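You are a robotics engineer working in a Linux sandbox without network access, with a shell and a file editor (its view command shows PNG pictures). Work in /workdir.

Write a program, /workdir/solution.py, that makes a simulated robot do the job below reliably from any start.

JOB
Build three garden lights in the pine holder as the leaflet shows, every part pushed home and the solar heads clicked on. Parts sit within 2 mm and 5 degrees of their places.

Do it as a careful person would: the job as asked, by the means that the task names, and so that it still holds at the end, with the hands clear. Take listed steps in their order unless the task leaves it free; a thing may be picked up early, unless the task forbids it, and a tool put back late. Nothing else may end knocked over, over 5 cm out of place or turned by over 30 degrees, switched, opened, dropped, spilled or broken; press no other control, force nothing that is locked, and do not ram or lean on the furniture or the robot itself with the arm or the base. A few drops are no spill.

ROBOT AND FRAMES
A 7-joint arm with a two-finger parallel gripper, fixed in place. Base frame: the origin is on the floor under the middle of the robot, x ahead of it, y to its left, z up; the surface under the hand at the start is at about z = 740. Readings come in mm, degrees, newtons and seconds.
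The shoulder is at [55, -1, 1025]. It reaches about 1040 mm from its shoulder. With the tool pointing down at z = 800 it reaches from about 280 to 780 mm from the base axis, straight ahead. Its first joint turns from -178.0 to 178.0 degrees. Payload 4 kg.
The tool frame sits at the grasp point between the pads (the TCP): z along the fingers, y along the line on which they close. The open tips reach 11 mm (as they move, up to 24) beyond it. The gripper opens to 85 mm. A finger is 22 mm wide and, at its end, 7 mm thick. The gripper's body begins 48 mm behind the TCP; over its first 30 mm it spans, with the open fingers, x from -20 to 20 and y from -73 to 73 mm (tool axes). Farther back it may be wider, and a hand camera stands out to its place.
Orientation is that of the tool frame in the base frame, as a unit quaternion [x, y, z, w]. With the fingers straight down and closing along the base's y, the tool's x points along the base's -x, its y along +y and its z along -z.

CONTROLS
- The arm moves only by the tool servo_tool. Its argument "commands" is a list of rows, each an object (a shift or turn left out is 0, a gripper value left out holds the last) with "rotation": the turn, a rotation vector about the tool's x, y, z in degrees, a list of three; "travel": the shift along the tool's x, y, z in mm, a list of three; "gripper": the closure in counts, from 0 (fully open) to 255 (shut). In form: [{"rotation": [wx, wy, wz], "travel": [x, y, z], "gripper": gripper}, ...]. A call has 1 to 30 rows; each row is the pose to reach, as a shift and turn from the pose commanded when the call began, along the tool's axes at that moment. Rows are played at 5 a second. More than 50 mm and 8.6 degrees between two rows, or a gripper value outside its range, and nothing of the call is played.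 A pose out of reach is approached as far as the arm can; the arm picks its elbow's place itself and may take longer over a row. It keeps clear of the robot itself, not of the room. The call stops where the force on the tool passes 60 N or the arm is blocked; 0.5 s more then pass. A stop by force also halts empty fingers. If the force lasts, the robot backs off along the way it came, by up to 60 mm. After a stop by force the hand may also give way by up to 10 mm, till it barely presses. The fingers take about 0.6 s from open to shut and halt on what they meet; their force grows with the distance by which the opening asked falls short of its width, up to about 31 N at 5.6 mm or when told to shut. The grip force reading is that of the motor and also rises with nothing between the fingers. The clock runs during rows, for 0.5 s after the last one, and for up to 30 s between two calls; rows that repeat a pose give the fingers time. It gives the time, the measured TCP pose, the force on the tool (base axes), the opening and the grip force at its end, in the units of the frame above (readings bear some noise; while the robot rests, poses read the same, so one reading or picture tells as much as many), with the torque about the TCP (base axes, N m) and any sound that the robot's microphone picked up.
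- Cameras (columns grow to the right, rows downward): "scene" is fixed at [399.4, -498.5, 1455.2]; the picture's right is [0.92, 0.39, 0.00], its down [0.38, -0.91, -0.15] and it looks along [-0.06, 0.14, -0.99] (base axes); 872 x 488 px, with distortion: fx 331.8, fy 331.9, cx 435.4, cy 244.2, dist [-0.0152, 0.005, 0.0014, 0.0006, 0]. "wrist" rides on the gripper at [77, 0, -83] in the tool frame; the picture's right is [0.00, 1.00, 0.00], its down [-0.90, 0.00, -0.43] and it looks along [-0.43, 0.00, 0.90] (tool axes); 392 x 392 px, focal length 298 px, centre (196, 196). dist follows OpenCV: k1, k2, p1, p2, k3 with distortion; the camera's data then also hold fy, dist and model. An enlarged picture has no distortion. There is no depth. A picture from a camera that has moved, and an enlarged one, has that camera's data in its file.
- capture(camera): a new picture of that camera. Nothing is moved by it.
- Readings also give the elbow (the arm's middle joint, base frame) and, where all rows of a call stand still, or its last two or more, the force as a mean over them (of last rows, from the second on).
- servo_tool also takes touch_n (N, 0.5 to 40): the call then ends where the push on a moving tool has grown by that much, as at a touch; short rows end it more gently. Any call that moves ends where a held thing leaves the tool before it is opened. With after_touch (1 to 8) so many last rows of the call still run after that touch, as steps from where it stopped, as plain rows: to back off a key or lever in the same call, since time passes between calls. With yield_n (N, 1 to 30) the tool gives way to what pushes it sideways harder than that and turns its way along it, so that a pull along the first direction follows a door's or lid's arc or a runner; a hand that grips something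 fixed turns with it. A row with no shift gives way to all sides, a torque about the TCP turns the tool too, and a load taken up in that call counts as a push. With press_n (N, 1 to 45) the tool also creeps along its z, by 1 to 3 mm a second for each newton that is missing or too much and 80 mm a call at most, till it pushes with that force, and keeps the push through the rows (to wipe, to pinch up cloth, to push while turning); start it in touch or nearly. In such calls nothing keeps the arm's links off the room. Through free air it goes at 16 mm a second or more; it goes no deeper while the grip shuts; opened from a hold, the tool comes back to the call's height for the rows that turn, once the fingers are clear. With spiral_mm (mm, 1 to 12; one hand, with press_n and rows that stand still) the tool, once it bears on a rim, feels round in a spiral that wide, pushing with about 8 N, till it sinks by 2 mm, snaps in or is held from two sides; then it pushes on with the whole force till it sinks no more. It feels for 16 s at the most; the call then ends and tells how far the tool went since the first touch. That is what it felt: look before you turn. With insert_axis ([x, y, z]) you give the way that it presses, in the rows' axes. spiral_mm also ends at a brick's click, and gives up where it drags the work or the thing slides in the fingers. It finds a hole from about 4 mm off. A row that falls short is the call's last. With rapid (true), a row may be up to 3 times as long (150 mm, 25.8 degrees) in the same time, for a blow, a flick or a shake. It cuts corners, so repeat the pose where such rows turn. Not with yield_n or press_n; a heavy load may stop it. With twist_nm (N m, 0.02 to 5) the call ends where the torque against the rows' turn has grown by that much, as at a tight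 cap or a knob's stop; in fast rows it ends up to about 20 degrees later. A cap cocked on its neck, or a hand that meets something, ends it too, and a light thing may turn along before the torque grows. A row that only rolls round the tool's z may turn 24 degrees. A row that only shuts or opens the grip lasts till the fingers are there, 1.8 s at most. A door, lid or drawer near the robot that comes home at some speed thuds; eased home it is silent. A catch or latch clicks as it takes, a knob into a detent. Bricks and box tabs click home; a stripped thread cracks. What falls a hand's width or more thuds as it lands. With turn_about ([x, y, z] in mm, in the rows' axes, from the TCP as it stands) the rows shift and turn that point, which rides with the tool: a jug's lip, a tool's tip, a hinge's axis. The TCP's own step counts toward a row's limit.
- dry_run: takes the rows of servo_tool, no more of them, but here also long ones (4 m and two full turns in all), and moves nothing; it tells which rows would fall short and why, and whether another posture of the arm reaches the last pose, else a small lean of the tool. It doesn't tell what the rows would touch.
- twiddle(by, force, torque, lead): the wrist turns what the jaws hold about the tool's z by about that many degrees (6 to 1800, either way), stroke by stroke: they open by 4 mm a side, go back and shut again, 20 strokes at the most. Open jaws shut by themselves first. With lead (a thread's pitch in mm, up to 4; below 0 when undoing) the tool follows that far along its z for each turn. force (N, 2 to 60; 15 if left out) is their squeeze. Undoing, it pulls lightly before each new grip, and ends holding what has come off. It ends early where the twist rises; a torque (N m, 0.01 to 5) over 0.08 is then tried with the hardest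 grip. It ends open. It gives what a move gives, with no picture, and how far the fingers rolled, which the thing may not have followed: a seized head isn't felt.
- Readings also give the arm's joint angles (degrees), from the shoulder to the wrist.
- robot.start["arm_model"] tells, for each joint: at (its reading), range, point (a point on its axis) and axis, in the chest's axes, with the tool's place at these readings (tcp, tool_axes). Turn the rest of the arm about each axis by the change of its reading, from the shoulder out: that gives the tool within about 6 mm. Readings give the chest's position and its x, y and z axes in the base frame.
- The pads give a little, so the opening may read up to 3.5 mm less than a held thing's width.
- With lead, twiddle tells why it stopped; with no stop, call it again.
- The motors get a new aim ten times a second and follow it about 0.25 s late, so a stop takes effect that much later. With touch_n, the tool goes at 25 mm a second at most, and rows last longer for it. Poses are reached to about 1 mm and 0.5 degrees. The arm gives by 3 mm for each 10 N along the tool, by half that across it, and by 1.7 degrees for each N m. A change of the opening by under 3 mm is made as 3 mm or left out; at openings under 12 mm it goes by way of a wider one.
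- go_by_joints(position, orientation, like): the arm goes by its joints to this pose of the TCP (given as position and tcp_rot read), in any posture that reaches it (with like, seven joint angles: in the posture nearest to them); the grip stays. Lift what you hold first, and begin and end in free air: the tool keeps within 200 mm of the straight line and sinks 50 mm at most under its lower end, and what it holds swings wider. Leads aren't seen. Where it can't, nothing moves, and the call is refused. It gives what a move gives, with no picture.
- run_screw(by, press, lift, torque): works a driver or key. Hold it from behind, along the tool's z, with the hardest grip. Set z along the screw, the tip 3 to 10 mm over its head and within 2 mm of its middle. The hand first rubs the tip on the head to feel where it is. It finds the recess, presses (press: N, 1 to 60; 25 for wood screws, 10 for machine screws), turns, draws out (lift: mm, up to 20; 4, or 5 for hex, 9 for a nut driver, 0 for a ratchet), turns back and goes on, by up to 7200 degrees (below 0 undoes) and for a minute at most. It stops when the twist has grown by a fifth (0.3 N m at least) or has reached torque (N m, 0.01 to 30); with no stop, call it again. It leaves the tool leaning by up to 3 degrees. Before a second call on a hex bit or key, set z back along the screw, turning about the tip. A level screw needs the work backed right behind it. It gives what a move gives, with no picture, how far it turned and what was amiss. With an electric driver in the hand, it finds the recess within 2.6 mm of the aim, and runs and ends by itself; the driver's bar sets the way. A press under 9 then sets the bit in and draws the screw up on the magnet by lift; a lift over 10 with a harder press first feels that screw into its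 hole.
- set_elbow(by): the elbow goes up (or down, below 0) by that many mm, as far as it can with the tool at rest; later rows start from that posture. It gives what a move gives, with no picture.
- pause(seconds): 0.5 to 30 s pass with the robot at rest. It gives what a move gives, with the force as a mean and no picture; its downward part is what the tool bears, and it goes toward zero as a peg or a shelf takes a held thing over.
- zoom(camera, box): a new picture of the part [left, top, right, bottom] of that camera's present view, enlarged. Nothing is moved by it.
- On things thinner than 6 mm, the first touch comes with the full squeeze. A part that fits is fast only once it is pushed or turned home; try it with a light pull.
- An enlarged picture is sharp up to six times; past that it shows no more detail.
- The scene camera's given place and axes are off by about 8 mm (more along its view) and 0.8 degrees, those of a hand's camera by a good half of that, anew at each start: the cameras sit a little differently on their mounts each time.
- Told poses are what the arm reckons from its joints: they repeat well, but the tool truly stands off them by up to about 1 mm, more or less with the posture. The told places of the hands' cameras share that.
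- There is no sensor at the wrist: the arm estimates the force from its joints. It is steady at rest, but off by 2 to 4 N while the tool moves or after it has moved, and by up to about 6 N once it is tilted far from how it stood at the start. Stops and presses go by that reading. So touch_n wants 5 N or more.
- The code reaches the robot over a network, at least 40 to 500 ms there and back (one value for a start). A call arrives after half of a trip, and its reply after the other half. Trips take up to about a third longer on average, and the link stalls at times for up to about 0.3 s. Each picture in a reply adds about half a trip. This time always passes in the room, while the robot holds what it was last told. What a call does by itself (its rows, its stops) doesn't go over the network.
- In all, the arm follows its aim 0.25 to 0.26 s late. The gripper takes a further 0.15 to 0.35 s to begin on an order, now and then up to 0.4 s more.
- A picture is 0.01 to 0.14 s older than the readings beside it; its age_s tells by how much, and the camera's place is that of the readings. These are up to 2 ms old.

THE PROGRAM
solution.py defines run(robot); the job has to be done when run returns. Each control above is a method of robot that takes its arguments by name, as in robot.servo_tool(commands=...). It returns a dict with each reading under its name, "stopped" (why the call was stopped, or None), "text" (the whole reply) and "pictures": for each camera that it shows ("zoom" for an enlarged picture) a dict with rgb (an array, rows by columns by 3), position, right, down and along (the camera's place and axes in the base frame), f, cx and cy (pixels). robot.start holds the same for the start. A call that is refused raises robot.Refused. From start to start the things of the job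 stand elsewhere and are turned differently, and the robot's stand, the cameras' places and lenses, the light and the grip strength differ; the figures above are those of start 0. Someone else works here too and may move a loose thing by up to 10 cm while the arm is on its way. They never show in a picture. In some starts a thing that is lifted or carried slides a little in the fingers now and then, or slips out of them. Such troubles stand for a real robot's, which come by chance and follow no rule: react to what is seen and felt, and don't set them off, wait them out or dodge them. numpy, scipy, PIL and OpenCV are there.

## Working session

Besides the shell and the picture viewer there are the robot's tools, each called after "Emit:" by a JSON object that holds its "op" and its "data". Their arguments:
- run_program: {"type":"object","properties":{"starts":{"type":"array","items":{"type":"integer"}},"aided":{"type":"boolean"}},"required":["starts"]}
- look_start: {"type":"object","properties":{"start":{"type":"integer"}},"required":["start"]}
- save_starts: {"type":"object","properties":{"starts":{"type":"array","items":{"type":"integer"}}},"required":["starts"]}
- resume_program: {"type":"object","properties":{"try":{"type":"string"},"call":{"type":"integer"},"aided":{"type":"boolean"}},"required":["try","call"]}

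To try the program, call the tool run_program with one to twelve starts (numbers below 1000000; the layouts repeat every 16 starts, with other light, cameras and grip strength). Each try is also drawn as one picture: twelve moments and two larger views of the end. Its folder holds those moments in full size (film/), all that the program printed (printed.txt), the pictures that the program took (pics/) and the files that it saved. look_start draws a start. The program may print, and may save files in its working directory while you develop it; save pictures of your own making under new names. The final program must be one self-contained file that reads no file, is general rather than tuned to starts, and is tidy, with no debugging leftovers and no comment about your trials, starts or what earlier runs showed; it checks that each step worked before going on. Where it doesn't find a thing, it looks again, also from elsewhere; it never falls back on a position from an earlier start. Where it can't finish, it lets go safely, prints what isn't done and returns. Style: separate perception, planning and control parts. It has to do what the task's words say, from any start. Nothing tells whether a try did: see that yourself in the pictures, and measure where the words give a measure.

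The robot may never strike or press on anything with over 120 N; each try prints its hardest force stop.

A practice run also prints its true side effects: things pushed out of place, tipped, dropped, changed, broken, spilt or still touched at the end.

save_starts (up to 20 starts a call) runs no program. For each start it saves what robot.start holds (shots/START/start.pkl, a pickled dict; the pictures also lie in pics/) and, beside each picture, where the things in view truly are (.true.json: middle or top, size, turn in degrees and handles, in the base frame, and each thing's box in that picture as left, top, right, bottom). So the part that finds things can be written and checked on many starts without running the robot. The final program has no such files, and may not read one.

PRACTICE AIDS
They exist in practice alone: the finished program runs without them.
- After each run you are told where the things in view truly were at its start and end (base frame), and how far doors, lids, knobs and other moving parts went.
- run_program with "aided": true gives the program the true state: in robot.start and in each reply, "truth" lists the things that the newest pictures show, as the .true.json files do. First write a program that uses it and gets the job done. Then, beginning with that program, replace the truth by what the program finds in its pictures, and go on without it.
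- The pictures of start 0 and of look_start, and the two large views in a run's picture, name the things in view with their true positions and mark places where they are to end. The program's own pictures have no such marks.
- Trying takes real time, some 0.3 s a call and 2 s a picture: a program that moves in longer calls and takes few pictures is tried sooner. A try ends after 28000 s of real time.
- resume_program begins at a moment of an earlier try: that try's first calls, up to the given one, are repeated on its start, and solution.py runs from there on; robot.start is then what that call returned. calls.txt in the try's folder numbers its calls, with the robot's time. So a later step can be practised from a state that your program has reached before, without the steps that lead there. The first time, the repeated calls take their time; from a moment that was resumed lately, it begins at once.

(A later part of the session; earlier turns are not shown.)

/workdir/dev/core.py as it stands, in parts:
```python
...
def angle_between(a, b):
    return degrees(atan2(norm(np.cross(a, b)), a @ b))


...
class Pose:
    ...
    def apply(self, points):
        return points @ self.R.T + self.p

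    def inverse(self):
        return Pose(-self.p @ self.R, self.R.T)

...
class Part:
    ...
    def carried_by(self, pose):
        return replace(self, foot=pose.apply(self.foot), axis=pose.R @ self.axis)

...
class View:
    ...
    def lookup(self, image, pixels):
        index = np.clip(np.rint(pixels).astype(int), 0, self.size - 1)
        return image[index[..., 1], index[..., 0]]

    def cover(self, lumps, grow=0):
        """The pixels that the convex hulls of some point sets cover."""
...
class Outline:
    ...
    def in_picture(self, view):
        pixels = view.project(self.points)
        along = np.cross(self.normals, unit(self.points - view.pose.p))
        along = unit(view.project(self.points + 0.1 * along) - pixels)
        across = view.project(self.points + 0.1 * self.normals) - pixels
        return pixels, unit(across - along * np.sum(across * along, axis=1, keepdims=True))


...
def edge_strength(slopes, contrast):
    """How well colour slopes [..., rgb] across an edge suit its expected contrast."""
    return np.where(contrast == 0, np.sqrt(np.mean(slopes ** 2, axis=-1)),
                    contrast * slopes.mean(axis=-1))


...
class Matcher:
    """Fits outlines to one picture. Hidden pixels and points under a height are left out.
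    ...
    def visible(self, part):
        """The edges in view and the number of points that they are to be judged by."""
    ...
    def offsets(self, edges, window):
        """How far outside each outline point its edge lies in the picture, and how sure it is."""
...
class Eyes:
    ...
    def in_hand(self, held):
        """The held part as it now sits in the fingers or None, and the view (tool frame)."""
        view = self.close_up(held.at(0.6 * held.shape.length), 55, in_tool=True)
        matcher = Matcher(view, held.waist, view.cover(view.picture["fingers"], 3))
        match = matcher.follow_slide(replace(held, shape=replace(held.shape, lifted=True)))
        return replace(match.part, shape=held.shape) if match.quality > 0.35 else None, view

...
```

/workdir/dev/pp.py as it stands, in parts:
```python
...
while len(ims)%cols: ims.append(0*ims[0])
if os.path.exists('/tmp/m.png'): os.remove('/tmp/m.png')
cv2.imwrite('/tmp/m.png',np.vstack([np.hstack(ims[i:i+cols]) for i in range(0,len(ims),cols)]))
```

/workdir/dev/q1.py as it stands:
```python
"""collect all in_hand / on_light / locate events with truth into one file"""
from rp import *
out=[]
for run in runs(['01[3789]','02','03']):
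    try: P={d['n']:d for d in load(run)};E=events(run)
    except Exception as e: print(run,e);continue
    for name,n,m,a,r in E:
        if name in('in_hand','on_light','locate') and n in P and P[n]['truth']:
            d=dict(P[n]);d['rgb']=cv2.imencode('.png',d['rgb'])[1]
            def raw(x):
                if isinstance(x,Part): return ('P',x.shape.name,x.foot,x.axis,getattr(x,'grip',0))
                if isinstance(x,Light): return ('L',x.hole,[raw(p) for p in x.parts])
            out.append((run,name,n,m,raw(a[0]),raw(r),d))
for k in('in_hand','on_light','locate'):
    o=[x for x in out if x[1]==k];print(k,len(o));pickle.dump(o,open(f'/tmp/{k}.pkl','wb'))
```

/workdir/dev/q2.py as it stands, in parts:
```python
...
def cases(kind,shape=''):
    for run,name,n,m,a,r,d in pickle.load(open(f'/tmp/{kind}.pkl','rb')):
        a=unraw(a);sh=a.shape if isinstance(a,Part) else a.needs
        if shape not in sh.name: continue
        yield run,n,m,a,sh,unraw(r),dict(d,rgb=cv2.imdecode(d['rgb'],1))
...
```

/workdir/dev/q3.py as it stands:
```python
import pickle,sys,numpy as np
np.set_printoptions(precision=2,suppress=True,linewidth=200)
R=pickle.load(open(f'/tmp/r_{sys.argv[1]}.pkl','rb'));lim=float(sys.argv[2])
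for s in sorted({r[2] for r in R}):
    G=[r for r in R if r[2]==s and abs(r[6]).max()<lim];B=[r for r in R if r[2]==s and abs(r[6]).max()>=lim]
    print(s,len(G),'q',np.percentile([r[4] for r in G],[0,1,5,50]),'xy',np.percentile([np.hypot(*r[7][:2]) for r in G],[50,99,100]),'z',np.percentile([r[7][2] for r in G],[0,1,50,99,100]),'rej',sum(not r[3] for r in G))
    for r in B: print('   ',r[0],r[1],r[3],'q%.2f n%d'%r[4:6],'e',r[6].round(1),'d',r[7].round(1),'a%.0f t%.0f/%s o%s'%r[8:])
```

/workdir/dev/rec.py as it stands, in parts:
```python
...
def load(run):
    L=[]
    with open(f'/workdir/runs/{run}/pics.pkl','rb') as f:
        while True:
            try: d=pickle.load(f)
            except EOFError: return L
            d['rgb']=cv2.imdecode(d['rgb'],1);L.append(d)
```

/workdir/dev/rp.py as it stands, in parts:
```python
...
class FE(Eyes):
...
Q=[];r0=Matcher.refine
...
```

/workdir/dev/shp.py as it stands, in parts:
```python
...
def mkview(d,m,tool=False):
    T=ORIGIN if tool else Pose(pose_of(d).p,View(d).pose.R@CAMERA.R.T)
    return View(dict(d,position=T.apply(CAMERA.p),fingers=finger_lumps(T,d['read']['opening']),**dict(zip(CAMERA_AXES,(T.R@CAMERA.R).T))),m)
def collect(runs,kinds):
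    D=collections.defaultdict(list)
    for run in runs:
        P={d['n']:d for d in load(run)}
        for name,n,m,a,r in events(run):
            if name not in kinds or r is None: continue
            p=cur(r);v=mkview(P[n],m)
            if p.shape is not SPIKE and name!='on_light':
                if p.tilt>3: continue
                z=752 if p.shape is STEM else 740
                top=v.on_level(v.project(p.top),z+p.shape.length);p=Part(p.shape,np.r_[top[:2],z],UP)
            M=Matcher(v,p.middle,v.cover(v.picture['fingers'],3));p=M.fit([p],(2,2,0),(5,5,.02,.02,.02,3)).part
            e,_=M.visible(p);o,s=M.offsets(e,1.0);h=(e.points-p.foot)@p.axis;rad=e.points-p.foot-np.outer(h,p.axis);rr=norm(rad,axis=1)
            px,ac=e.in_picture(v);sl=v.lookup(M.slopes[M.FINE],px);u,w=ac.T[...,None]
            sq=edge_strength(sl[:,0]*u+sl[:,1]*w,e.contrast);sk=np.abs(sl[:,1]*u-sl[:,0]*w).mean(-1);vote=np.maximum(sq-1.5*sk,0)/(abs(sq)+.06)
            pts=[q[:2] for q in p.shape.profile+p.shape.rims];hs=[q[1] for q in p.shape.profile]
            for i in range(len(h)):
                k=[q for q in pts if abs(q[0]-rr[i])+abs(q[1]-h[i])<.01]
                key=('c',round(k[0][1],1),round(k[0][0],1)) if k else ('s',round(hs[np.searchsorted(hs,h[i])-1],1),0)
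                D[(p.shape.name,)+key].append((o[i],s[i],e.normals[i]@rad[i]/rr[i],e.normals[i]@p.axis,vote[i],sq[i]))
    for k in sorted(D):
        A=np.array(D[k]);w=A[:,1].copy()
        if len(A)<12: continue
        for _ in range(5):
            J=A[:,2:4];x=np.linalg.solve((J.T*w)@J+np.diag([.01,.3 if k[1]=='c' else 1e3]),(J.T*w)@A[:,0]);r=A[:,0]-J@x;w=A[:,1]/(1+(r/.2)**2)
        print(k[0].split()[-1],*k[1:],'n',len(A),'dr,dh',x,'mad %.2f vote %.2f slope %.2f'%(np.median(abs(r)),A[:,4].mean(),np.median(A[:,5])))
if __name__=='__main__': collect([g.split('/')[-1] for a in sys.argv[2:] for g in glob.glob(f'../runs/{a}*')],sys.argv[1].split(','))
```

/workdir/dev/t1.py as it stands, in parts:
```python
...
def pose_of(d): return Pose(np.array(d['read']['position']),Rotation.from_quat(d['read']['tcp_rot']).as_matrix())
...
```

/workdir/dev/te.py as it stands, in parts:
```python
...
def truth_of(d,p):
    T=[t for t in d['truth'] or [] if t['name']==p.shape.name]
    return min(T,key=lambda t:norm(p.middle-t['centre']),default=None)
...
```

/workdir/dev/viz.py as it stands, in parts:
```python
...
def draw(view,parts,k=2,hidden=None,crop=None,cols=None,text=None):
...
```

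```bash
cd /workdir/dev; export OMP_NUM_THREADS=1 OPENBLAS_NUM_THREADS=1; rm /tmp/in_hand.pkl
cat > q5.py <<'E'
"""q5.py shape [part/of]: replay in_hand against truth"""
from q2 import *
def one(run,n,m,a,d):
    Q.clear();r=FE(d,m).in_hand(a)[0]
    b=max(Q,key=lambda q:q.quality) if r is None else [x for x in Q if x.part.foot is r.foot][0]
    w=b.part.carried_by(pose_of(d));t=truth_of(d,w)
    e=np.full(3,99.) if t is None else w.middle-t['centre']
    return (run,n,a.shape.name,r is not None,b.quality,b.points,e,b.part.waist-a.waist,angle_between(b.part.axis,a.axis),w.tilt,t and t.get('tilt'),d['read']['opening'])
if __name__=='__main__':
    for k in sys.argv[1:]:
        rows=[one(run,n,m,a,d) for run,n,m,a,sh,r,d in cases('in_hand_'+k)]
        pickle.dump(rows,open(f'/tmp/r_{k}.pkl','wb'))
E
(time python3 q5.py spike) 2>&1 | tail -4 & (time python3 q5.py base) 2>&1 | tail -4; wait; python3 q3.py spike 2.5; python3 q3.py base 2.5
```

```text
real	6m8.067s
user	6m0.116s
sys	0m3.281s

real	6m14.599s
user	6m5.517s
sys	0m4.103s
ground spike 558 q [0.63 0.69 0.74 0.81] xy [0.29 2.29 5.02] z [-5.79 -1.19 -0.1   0.86  3.61] rej 0
    013_start1 78 True q0.64 n70 e [ 4.8  4.  -1.8] d [-4.1 -0.   5.5] a2 t93/90 o39.6
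    013_start1 131 True q0.67 n70 e [ 3.7  2.9 -1.1] d [-3. -0.  4.] a2 t92/90 o40.4
    013_start1 179 True q0.66 n70 e [ 4.8  3.8 -1.9] d [-4.  -0.   5.6] a2 t92/90 o40.4
    013_start1 227 True q0.65 n70 e [ 5.4  4.5 -2. ] d [-4.7  0.1  6.3] a2 t93/90 o40.0
    017_start37 82 True q0.80 n62 e [ 2.5 -1.  -6.6] d [-4.9  0.   6.3] a1 t1/2 o22.7
    017_start46 190 True q0.83 n34 e [ 4.  -2.7  4.5] d [ 3.9 -0.1 -0.9] a14 t14/1 o22.8
    018_start49 87 True q0.82 n36 e [4.1 0.8 1.8] d [ 2.4 -0.  -0.2] a9 t9/1 o22.8
    018_start57 84 True q0.80 n35 e [ 4.2 -2.8  3.3] d [ 3.1 -0.  -1.7] a12 t12/1 o22.8
    018_start59 78 True q0.86 n47 e [ 3.3  0.4 -1.2] d [-2.4  0.1  3.8] a2 t92/90 o22.8
    018_start59 86 True q0.72 n38 e [ 0.5  1.7 -4.7] d [-3.   0.1  2.1] a4 t4/4 o22.8
    018_start59 92 True q0.80 n40 e [-1.   0.6 -4.7] d [ 0.1 -0.  -5.4] a10 t10/9 o22.8
    018_start59 100 True q0.75 n41 e [ 5.2  3.8 -7.7] d [0.  0.1 0. ] a1 t1/8 o22.8
    018_start59 106 True q0.73 n40 e [ 5.9  4.4 -6.2] d [ 1.  -0.  -0.8] a0 t0/9 o22.8
    018_start59 112 True q0.74 n40 e [ 5.9  4.2 -7.8] d [ 0.1 -0.1 -0.1] a0 t0/9 o22.8
    018_start59 118 True q0.70 n42 e [ 6.2  5.2 -7.7] d [ 0.2  0.  -0.1] a1 t0/9 o22.8
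    018_start59 124 True q0.72 n41 e [ 6.1  5.3 -6.9] d [ 0.2  0.  -0.1] a0 t0/10 o22.8
    018_start59 132 True q0.73 n40 e [ 7.3  4.8 -6.3] d [ 1.   0.  -0.8] a0 t0/12 o22.8
    018_start59 144 True q0.79 n39 e [ -1.7  -5.6 -10.2] d [ 0.2  0.1 -0.2] a0 t85/96 o22.8
    019_start62 83 True q0.80 n36 e [ 1.3 -1.  -3.3] d [0.  0.4 2.1] a5 t85/90 o22.9
    019_start62 123 True q0.82 n34 e [-2.6  5.  -4.3] d [ 4.  -0.2 -2.4] a12 t78/90 o22.9
    019_start62 129 True q0.75 n34 e [ 5.  -2.5  4.4] d [-0. -0. -0.] a0 t0/11 o22.9
    019_start62 141 True q0.66 n34 e [ 5.  -3.3  4.4] d [0.2 0.  0.1] a0 t0/12 o22.9
    019_start62 145 True q0.70 n34 e [ 5.8 -4.   4.1] d [0.2 0.  0. ] a0 t0/13 o22.9
    019_start62 151 True q0.69 n38 e [ 6.3 -3.6  3.7] d [0.2 0.  0.1] a1 t1/15 o22.9
    019_start62 157 True q0.70 n38 e [ 6.9 -4.3  4.9] d [ 0.5 -0.  -0.2] a0 t0/16 o22.9
    019_start62 163 True q0.73 n35 e [ 6.8 -4.9  5.4] d [ 0.9  0.  -0.8] a1 t1/17 o22.9
    019_start62 169 True q0.65 n38 e [ 7.2 -5.1  5.6] d [ 0.1 -0.1  0. ] a0 t0/20 o22.9
    019_start62 175 True q0.67 n38 e [ 9.3 -4.9  4.9] d [ 0.4 -0.   0.1] a0 t0/22 o22.9
    019_start62 187 True q0.42 n39 e [  5.7  -1.6 -10.3] d [0.5 0.1 0.1] a0 t84/108 o22.9
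    019_start62 213 True q0.69 n30 e [-1.5  1.3 -9.6] d [ 0.8 -0.   4.8] a15 t70/84 o22.9
    019_start62 219 True q0.79 n50 e [ 5.5 -4.2 -7.8] d [-1.5  0.1  2.2] a5 t5/15 o22.9
    019_start66 167 True q0.72 n102 e [-6.4 -3.7 -4.7] d [2.1 0.1 2. ] a7 t7/25 o22.8
    019_start66 179 True q0.68 n102 e [-6.  -3.4 -3.4] d [ 0.5  0.  -0.4] a1 t1/17 o22.8
    019_start66 185 True q0.68 n102 e [-4.6 -3.  -3.5] d [ 0.8 -0.  -0.8] a1 t1/17 o22.8
    019_start66 191 True q0.67 n105 e [-5.3 -2.5 -3.9] d [-0.6 -0.   0.2] a1 t1/16 o22.8
    019_start66 197 True q0.66 n102 e [-4.8 -2.6 -4.1] d [ 0.1  0.  -0. ] a1 t1/16 o22.8
    019_start66 203 True q0.69 n102 e [-5.3 -2.6 -3.7] d [ 0.1  0.  -0. ] a1 t1/15 o22.8
    019_start66 209 True q0.69 n102 e [-5.4 -2.8 -3.7] d [0.3 0.  0. ] a1 t1/16 o22.8
    019_start66 215 True q0.66 n102 e [-4.7 -3.  -4.5] d [ 0.1 -0.1 -0.1] a0 t0/17 o22.8
    019_start66 225 True q0.71 n102 e [ 0.1 -4.1 -6.1] d [-0.  -0.  -0.1] a1 t85/101 o22.8
    021_start59 93 True q0.77 n37 e [ 2.   2.3 -3.6] d [-1.4  0.   3.6] a3 t3/1 o22.8
    022_start75 96 True q0.67 n50 e [-0.3  0.5 -3.8] d [-2.   0.1  3. ] a1 t1/1 o22.9
    023_start78 552 True q0.87 n34 e [ 4.6 -0.4  6.2] d [ 4.7 -0.1 -2.5] a14 t14/1 o22.8
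    023_start78 562 True q0.74 n34 e [ 6.5 -1.5  5.2] d [ 0.9 -0.  -0.8] a0 t1/15 o22.8
    026_start87 246 True q0.82 n37 e [-0.5 -1.4 -2.7] d [ 2.1 -0.1 -0.8] a7 t78/84 o22.8
    027_start90 269 True q0.84 n34 e [3.8 2.4 5.4] d [ 4.6 -0.1 -1.6] a14 t14/1 o22.8
    027_start90 279 True q0.74 n33 e [5.9 3.8 4.9] d [ 0.8  0.  -0.7] a1 t1/14 o22.8
    027_start90 285 True q0.76 n34 e [6.9 3.9 5.1] d [0.3 0.  0.1] a0 t0/17 o22.8
    027_start90 291 True q0.76 n33 e [7.5 4.9 5.1] d [ 0.4 -0.   0. ] a0 t0/19 o22.8
    027_start90 297 True q0.74 n34 e [8.1 5.4 5. ] d [-0. -0. -0.] a1 t1/20 o22.8
    027_start90 303 True q0.74 n34 e [8.  5.5 4.3] d [0.1 0.  0.1] a1 t1/21 o22.8
    027_start90 309 True q0.74 n35 e [9.3 5.9 4.6] d [0.4 0.  0.3] a0 t0/23 o22.8
    027_start90 315 True q0.76 n36 e [9.8 6.5 5.1] d [ 0.9 -0.  -0.7] a0 t0/25 o22.8
    027_start90 328 True q0.73 n38 e [  2.9   1.5 -16.3] d [-1.1 -0.   4.4] a2 t82/111 o22.8
    027_start91 165 True q0.83 n35 e [ 0.5  0.3 -2.8] d [-0.4 -0.6  1.8] a5 t85/90 o22.6
    027_start91 175 True q0.71 n35 e [ 2.7 -0.6 -0.3] d [ 0.1 -0.1 -0.1] a0 t0/5 o22.6
    027_start92 179 True q0.59 n120 e [-1.6  0.9 -9.6] d [-4.9 -0.2  4.7] a7 t84/90 o23.2
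    027_start92 191 True q0.61 n120 e [-1.4  8.5  0.7] d [ 0.2 -0.1 -0.1] a0 t1/7 o23.2
    027_start92 201 True q0.62 n120 e [-1.7  8.2  0.8] d [ 0.2  0.  -0.2] a0 t1/6 o23.2
    027_start92 207 True q0.71 n118 e [-0.6  3.2  0.1] d [ 2.8  0.3 -2.5] a4 t4/6 o23.2
    028_start94 89 True q0.75 n42 e [ 1.3 -8.1 -4.8] d [-0.6  0.1  5. ] a6 t6/2 o22.8
    028_start94 134 True q0.81 n54 e [ 1.9 -5.1 -1.8] d [-3.2 -0.2  5.1] a2 t93/90 o22.8
    028_start94 144 True q0.77 n56 e [ 2.3 -0.8 -6.6] d [-2.  -0.1 -1. ] a2 t2/5 o22.8
    028_start94 190 True q0.82 n53 e [ 0.4 -2.1 -6.3] d [-2.9 -0.   5.6] a3 t3/5 o22.4
    034_start123 97 True q0.66 n53 e [ 1.4  0.1 -6.5] d [-2.7 -0.   5.1] a1 t1/1 o22.9
    034_start126 88 True q0.80 n33 e [ 1.2 -2.8  2.4] d [ 2.4 -0.1 -0.9] a7 t7/1 o22.6
    034_start131 172 True q0.83 n32 e [ 3.  -4.4  5.4] d [ 1.6 -0.  -1. ] a14 t14/1 o22.6
    034_start131 182 True q0.74 n37 e [ 6.8 -9.9  0.4] d [-0.2  0.   4.2] a4 t4/15 o22.6
    034_start131 190 True q0.74 n37 e [  7.  -10.7  -3.6] d [-1.6  0.   2.4] a2 t2/21 o22.6
    034_start131 198 True q0.74 n38 e [  7.2 -11.3  -2.9] d [ 0.3 -0.   0.1] a0 t0/21 o22.6
reflector base 523 q [0.46 0.57 0.62 0.76] xy [0.21 2.57 7.72] z [-8.18 -0.95  0.09  2.88  6.52] rej 0
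    017_start34 344 True q0.63 n97 e [-0.5  1.2 -3.4] d [-2.3 -0.2  2.2] a2 t3/1 o47.5
    017_start34 435 True q0.77 n101 e [ 1.5  0.4 -2.5] d [-0.  -0.1  0.2] a1 t0/0 o47.5
    018_start56 445 True q0.65 n90 e [-0.5  4.5 -4.1] d [-2.3 -0.1  5. ] a7 t82/90 o47.2
    019_start72 445 True q0.65 n90 e [-2.   5.7 -4.7] d [-3.3 -0.1  5.7] a5 t84/90 o47.7
    026_start89 635 True q0.65 n121 e [-0.1  1.2 -2.6] d [-0.8 -0.6  0.6] a15 t105/104 o47.9
    028_start103 83 True q0.78 n101 e [-1.1 -2.7  0.2] d [-1.6  0.   1.2] a0 t60/58 o47.6
    028_start104 517 True q0.63 n92 e [-1.7  4.4 -4.5] d [-2.6  0.2  5.7] a7 t83/90 o47.5
    034_start124 331 True q0.70 n109 e [-2.7  0.7 -1.4] d [-1.1  0.2  2.1] a0 t0/1 o47.5
```

```bash
cd /workdir/dev; export OMP_NUM_THREADS=1 OPENBLAS_NUM_THREADS=1; cat viz.py | head -30; cat > q6.py <<'E'
"""q6.py shape run:n ...: overlays of in_hand (prior green, fit red)"""
from q2 import *
want=[(a.split(':')[0],int(a.split(':')[1])) for a in sys.argv[2:]];ims=[]
for run,n,m,a,sh,r,d in cases('in_hand_'+sys.argv[1]):
    if (run.replace('_start','_'),n) in want:
        r,v=FE(d,m).in_hand(a);v.rgb=(255*(v.rgb/255)**.6).astype(np.uint8)
        ims.append(draw(v,[a]+[r]*(r is not None),2,cols=[(0,255,0),(255,0,0)])[120:720,140:640]);cv2.putText(ims[-1],f'{run} #{n}',(5,30),0,.8,(255,255,0),2)
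import os
if os.path.exists('/tmp/m.png'): os.remove('/tmp/m.png')
while len(ims)%4: ims.append(0*ims[0])
cv2.imwrite('/tmp/m.png',np.vstack([np.hstack(ims[i:i+4]) for i in range(0,len(ims),4)])[:,:,::-1])
E
python3 q6.py spike 017_37:82 018_59:78 022_75:96 028_94:134 034_123:97 027_92:179 034_131:172 019_62:123
```

```text
from core import *
def draw(view,parts,k=2,hidden=None,crop=None,cols=None,text=None):
    im=cv2.resize(np.clip(view.rgb,0,255).astype(np.uint8),None,fx=k,fy=k,interpolation=cv2.INTER_CUBIC)
    if hidden is not None:
        c,_=cv2.findContours(cv2.resize(hidden.astype(np.uint8),None,fx=k,fy=k,interpolation=0),cv2.RETR_LIST,cv2.CHAIN_APPROX_NONE);cv2.drawContours(im,c,-1,(255,255,0),1)
    for i,p in enumerate(parts):
        e=p if isinstance(p,Outline) else outline(p,view.pose.p)
        for u,v in (view.project(e.points)+.5)*k-.5:
            if abs(u)<1e4 and abs(v)<1e4: cv2.circle(im,(int(round(u*16)),int(round(v*16))),14,cols[i] if cols else (255,0,0),-1,cv2.LINE_AA,4)
    if crop is not None:
        u,v=(view.project(crop[0])+.5)*k;h=crop[1]*view.scale(crop[0])*k
        im=cv2.getRectSubPix(im,(int(2*h),int(2*h)),(float(u),float(v)))
    if text: cv2.putText(im,text,(4,16),0,.55,(255,255,0),1,cv2.LINE_AA)
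    return im
def drawbox(im,view,b,col=(255,0,0),k=1):
    c=(view.project(b.corners())+.5)*k-.5
    for i in range(8):
        for j in range(i):
            if bin(i^j).count('1')==1: cv2.line(im,tuple(np.rint(c[i]).astype(int)),tuple(np.rint(c[j]).astype(int)),col,1)
```

View /tmp/m.png

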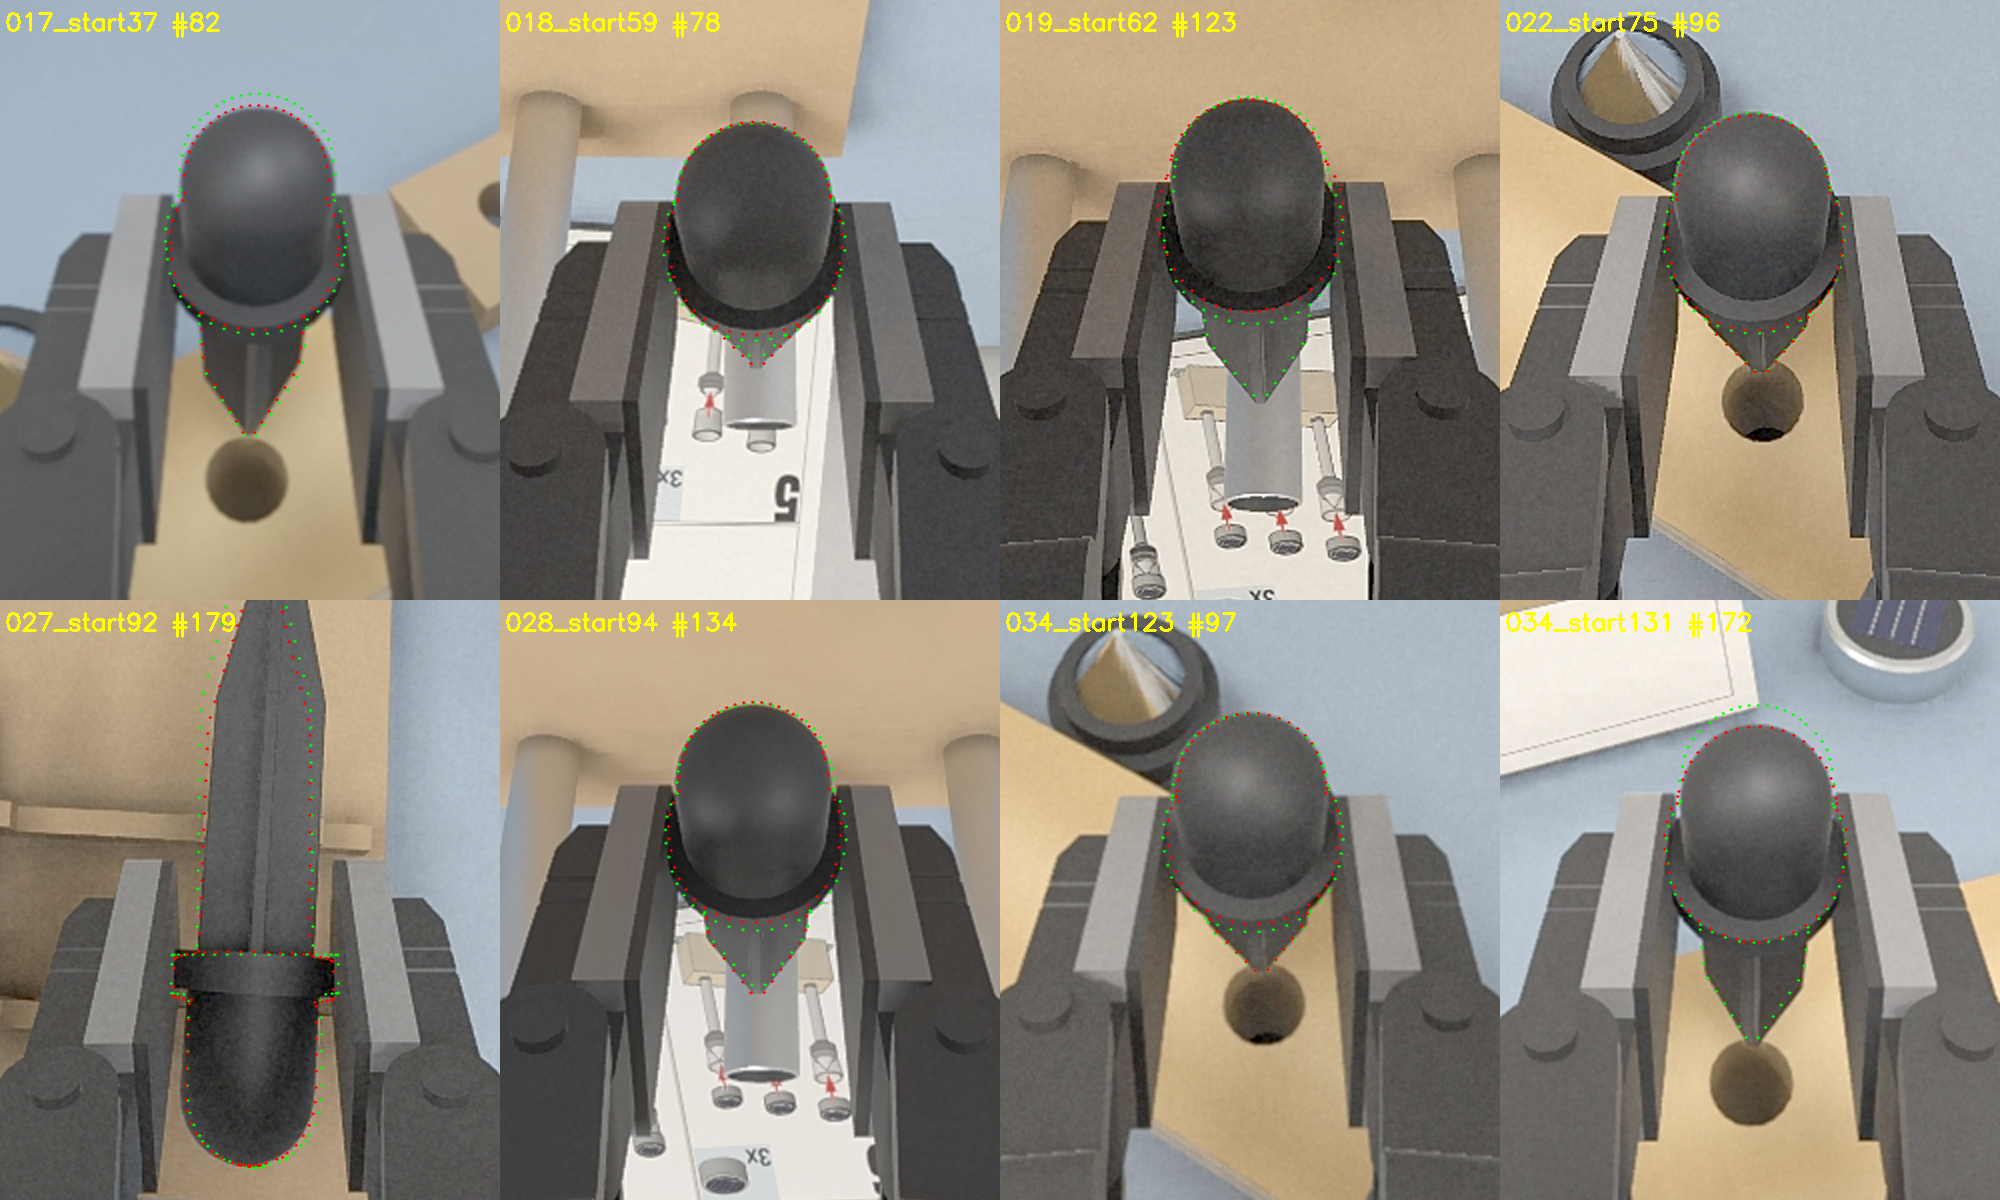

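```bash
cd /workdir/dev; export OMP_NUM_THREADS=1 OPENBLAS_NUM_THREADS=1; cat > q7.py <<'E'
"""true movement of parts in the grip between two looks"""
from q2 import *
for k in 'spike stem base lens head'.split():
    last=None;cnt=0
    for run,n,m,a,sh,r,d in cases('in_hand_'+k):
        if d['read']['opening']>sh.width+5 or r is None: continue
        T=pose_of(d);t=truth_of(d,a.carried_by(T));c=T.inverse().apply(np.array(t['centre']))
        if last and last[0]==run and norm(last[2].foot-a.foot)<1e-6:
            cnt+=1;s=c-last[3]
            if norm(s)>2.4 and norm(T.p-last[4])>40: print(k,run,last[1],n,'tool',s.round(1),'base',(T.R@s).round(1),'tilt',t.get('tilt'),'est%.0f'%a.carried_by(T).tilt,'held%.0f'%a.tilt)
        last=(run,n,r,c,T.p)
    print(k,cnt)
E
python3 q7.py
```

```text
spike 017_start34 75 81 tool [-1.9 -0.2  1.6] base [-2.2 -0.4  1.1] tilt 0 est0 held114
spike 017_start34 114 122 tool [-2.3 -1.5 -0.2] base [ 2.  -0.   1.8] tilt 0 est0 held132
spike 017_start34 155 162 tool [-2.3 -1.9  0.7] base [-2.6  0.2  1.6] tilt 1 est0 held120
spike 017_start46 78 84 tool [ 2.4 -1.4  0.2] base [ 1.8 -1.1  1.8] tilt 0 est0 held126
spike 017_start46 184 190 tool [ 1.6 -2.2  0.9] base [2.1 1.7 1. ] tilt 1 est0 held117
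spike 018_start59 243 249 tool [1.6 1.9 0.7] base [ 1.8 -1.5  1.1] tilt 1 est0 held116
spike 019_start61 116 122 tool [1.3 3.3 0.1] base [-3.3 -0.4  1.3] tilt 0 est0 held105
spike 019_start61 154 160 tool [ 1.5  2.5 -0. ] base [-2.3 -0.9  1.5] tilt 1 est0 held101
spike 019_start64 114 122 tool [ 1.9 -2.1  0.6] base [ 0.3  2.2 -1.8] tilt 0 est0 held132
spike 019_start64 155 163 tool [ 1.7 -2.2  1.3] base [-0.9  2.1 -2.2] tilt 1 est0 held135
spike 019_start66 157 167 tool [  3.3   0.7 -10. ] base [9.3 4.6 2.2] tilt 25 est0 held120
spike 022_start64 129 140 tool [ 1.9 -2.8  0.4] base [ 0.2  3.  -1.7] tilt 1 est0 held131
spike 022_start64 179 190 tool [ 1.  -2.8  1.3] base [-1.5  2.3 -1.6] tilt 0 est0 held135
spike 022_start69 78 86 tool [-0.6 -2.6 -0.1] base [ 1.   2.4 -0.5] tilt 1 est0 held113
spike 022_start70 183 201 tool [ 2.4 -1.2  0.1] base [ 1.8  0.8 -1.8] tilt 1 est0 held132
spike 023_start77 431 440 tool [-3.2 -0.1 -0.6] base [-0.3  1.2 -3. ] tilt 2 est0 held102
spike 028_start101 160 168 tool [-2.2  0.6  1.6] base [ 1.1 -0.1 -2.6] tilt 3 est0 held108
spike 034_start125 161 170 tool [-2.9  0.9  0.1] base [-1.   0.2 -2.8] tilt 3 est0 held101
spike 034_start131 164 172 tool [-3.7  1.3  0.9] base [-1.4 -0.1 -3.8] tilt 1 est0 held113
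spike 332
stem 261
base 017_start34 429 435 tool [1.8 1.8 0.8] base [-1.1 -1.7  1.7] tilt 0 est0 held96
base 025_start88 656 665 tool [-7.5  0.8  1.8] base [-3.7 -0.8 -6.8] tilt 88 est90 held42
base 025_start88 692 701 tool [-3.2  0.9  0.4] base [-1.  -0.3 -3.2] tilt 0 est0 held105
base 028_start104 399 407 tool [-4.1  0.2  0.6] base [ 0.7 -0.7 -4. ] tilt 1 est0 held85
base 028_start105 376 380 tool [-0.5  0.1  6.6] base [-0.5  0.3 -6.6] tilt 1 est0 held179
base 028_start99 338 342 tool [-0.5 -0.1  2.6] base [-0.3  0.4 -2.6] tilt 0 est0 held180
base 031_start148 379 383 tool [0.4 1.  2.2] base [ 1.  -0.4 -2.2] tilt 0 est0 held180
base 034_start128 399 403 tool [-4.8  0.5  1.9] base [-3.   2.2 -3.6] tilt 8 est0 held158
base 262
lens 018_start48 466 472 tool [-0.  -0.  -2.8] base [0.8 0.5 2.6] tilt 3 est0 held159
lens 018_start57 453 457 tool [ 0.5 -0.2 -6.6] base [ 0.6 -0.1  6.6] tilt 0 est0 held180
lens 018_start57 497 502 tool [ 0.1  0.6 -3.3] base [-0.4 -0.5  3.3] tilt 0 est0 held180
lens 018_start58 516 521 tool [ 0.1  0.8 -2.5] base [ 0.1 -0.8  2.5] tilt 0 est0 held180
lens 018_start59 542 548 tool [-0.3  0.5 -5.9] base [-0.  -0.6  5.9] tilt 0 est0 held180
lens 022_start73 511 516 tool [-1.2 -0.4 -5.6] base [-0.5  1.1  5.6] tilt 1 est0 held180
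lens 028_start94 539 544 tool [ 0.8 -0.  -4.9] base [ 0.7 -0.4  4.9] tilt 1 est0 held180
lens 028_start98 470 475 tool [ 0.4  0.4 -5.9] base [ 0.  -0.6  5.9] tilt 0 est0 held180
lens 034_start131 562 567 tool [-0.8  0.1 -6.3] base [-0.5  0.6  6.3] tilt 0 est0 held180
lens 279
head 018_start54 718 723 tool [ 0.7 -0.3  3.1] base [ 0.9  1.1 -2.8] tilt 1 est0 held166
head 019_start61 630 635 tool [-1.7 -1.8  0.4] base [-2.3  0.9 -0.4] tilt 0 est0 held179
head 027_start90 880 887 tool [ 0.1 -0.8  5.2] base [-0.6  0.5 -5.2] tilt 0 est0 held180
head 028_start94 670 675 tool [-0.   0.7  4.3] base [-0.3 -0.7 -4.3] tilt 0 est0 held180
head 319
```

```bash
cd /workdir/dev; export OMP_NUM_THREADS=1 OPENBLAS_NUM_THREADS=1
cat > q8.py <<'E'
"""edge residuals of the spike in hand by edge class, on well fitted cases"""
from q2 import *
R={(r[0],r[1]):r for r in pickle.load(open('/tmp/r_spike.pkl','rb'))}
D=collections.defaultdict(list)
S=replace(SPIKE,rims=((11.4,73,0),(9,73,0)))
for i,(run,n,m,a,sh,r,d) in enumerate(cases('in_hand_spike')):
    x=R[run,n]
    if abs(x[6]).max()>1.2 or r is None or norm(r.waist-a.waist-x[7])>.3: continue
    v=mkview(d,m,True);p=replace(r,shape=S);M=Matcher(v,p.waist,v.cover(v.picture['fingers'],3))
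    e,_=M.visible(p);o,s=M.offsets(e,1.0);h=(e.points-p.foot)@p.axis;rad=e.points-p.foot-np.outer(h,p.axis);rr=norm(rad,axis=1)
    px,ac=e.in_picture(v);sl=v.lookup(M.slopes[M.FINE],px);u,w=ac.T[...,None]
    sq=edge_strength(sl[:,0]*u+sl[:,1]*w,e.contrast);sg=(sl[:,0]*u+sl[:,1]*w).mean(-1);sk=np.abs(sl[:,1]*u-sl[:,0]*w).mean(-1);vote=np.maximum(sq-1.5*sk,0)/(abs(sq)+.06)
    for j in range(len(h)):
        key=(round(h[j]) if abs(h[j]-round(h[j]))<1e-3 else int(h[j]//8*8)+.5,round(rr[j]) if 67<h[j]<74 else 0,abs(rad[j][1])>6 if 67<h[j]<74 else 0)
        D[key].append((o[j],vote[j],sg[j]))
for k in sorted(D):
    A=np.array(D[k])
    if len(A)>30: print(k,len(A),'off',np.percentile(A[:,0],[10,50,90]).round(2).tolist(),'vote %.2f'%A[:,1].mean(),'slope',np.percentile(A[:,2],[10,50,90]).round(2).tolist())
E
python3 q8.py
```

```text
(0.5, 0, 0) 1374 off [0.1, 0.3, 0.46] vote 0.83 slope [1.92, 3.44, 6.41]
(4, 0, 0) 262 off [0.2, 0.34, 0.48] vote 0.91 slope [2.32, 3.73, 6.95]
(8, 0, 0) 272 off [-0.02, 0.11, 0.31] vote 0.93 slope [2.49, 3.66, 5.62]
(8.5, 0, 0) 1548 off [0.04, 0.21, 0.35] vote 0.92 slope [2.6, 4.01, 7.15]
(12, 0, 0) 256 off [0.1, 0.23, 0.35] vote 0.95 slope [2.87, 4.3, 7.59]
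(16, 0, 0) 314 off [-0.01, 0.14, 0.26] vote 0.92 slope [3.05, 4.21, 6.81]
(16.5, 0, 0) 1548 off [-0.03, 0.1, 0.23] vote 0.93 slope [2.98, 4.39, 7.26]
(20, 0, 0) 256 off [0.01, 0.13, 0.25] vote 0.95 slope [3.39, 4.33, 7.48]
(24, 0, 0) 272 off [-0.12, 0.02, 0.18] vote 0.89 slope [3.15, 4.8, 6.75]
(24.5, 0, 0) 1654 off [-0.13, -0.0, 0.13] vote 0.92 slope [2.83, 4.61, 7.16]
(28, 0, 0) 254 off [-0.08, 0.02, 0.13] vote 0.95 slope [3.36, 4.51, 7.58]
(32.5, 0, 0) 1656 off [-0.13, -0.04, 0.05] vote 0.89 slope [2.48, 4.66, 7.1]
(35, 0, 0) 152 off [-0.12, -0.05, 0.02] vote 0.83 slope [3.73, 4.86, 6.43]
(38, 0, 0) 192 off [-0.12, -0.03, 0.07] vote 0.87 slope [1.49, 3.81, 7.94]
(40.5, 0, 0) 1612 off [-0.12, -0.02, 0.07] vote 0.91 slope [1.85, 4.68, 7.75]
(41, 0, 0) 458 off [-0.12, -0.02, 0.04] vote 0.91 slope [3.03, 4.84, 6.91]
(47, 0, 0) 146 off [-0.09, -0.0, 0.25] vote 0.70 slope [3.95, 5.44, 6.78]
(48.5, 0, 0) 1378 off [-0.12, -0.02, 0.08] vote 0.89 slope [1.78, 5.05, 8.1]
(50, 0, 0) 306 off [-0.12, -0.02, 0.07] vote 0.87 slope [1.77, 5.31, 8.01]
(56.5, 0, 0) 1058 off [-0.12, -0.02, 0.11] vote 0.86 slope [1.72, 5.67, 8.66]
(59, 0, 0) 306 off [-0.1, 0.0, 0.12] vote 0.86 slope [1.14, 5.9, 8.38]
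(62, 0, 0) 188 off [-0.17, -0.05, 0.05] vote 0.91 slope [2.9, 6.19, 9.15]
(64.5, 0, 0) 774 off [-0.12, -0.02, 0.1] vote 0.77 slope [2.2, 5.28, 8.76]
(68, 11, np.False_) 2971 off [-0.33, -0.01, 0.24] vote 0.43 slope [-0.91, 0.03, 0.83]
(68, 11, np.True_) 2413 off [-0.25, -0.07, 0.26] vote 0.48 slope [0.19, 4.35, 7.63]
(72.5, 0, 0) 1276 off [-0.17, -0.09, 0.02] vote 0.83 slope [3.3, 5.37, 7.92]
(73, 9, np.False_) 1704 off [-0.23, -0.09, 0.07] vote 0.69 slope [-1.0, 0.08, 2.14]
(73, 9, np.True_) 2082 off [-0.2, -0.0, 0.23] vote 0.57 slope [-2.11, -0.5, 1.67]
(73, 11, np.False_) 1720 off [-0.14, 0.02, 0.22] vote 0.72 slope [-1.83, 0.5, 1.97]
(73, 11, np.True_) 2004 off [-0.15, 0.08, 0.25] vote 0.56 slope [-2.56, 1.85, 7.3]
(80.5, 0, 0) 2453 off [-0.17, -0.06, 0.09] vote 0.87 slope [2.51, 4.57, 6.8]
(86, 0, 0) 376 off [-0.21, -0.06, 0.06] vote 0.85 slope [3.06, 4.54, 5.26]
(88.5, 0, 0) 11147 off [-0.12, 0.0, 0.11] vote 0.86 slope [2.55, 4.23, 5.6]
```

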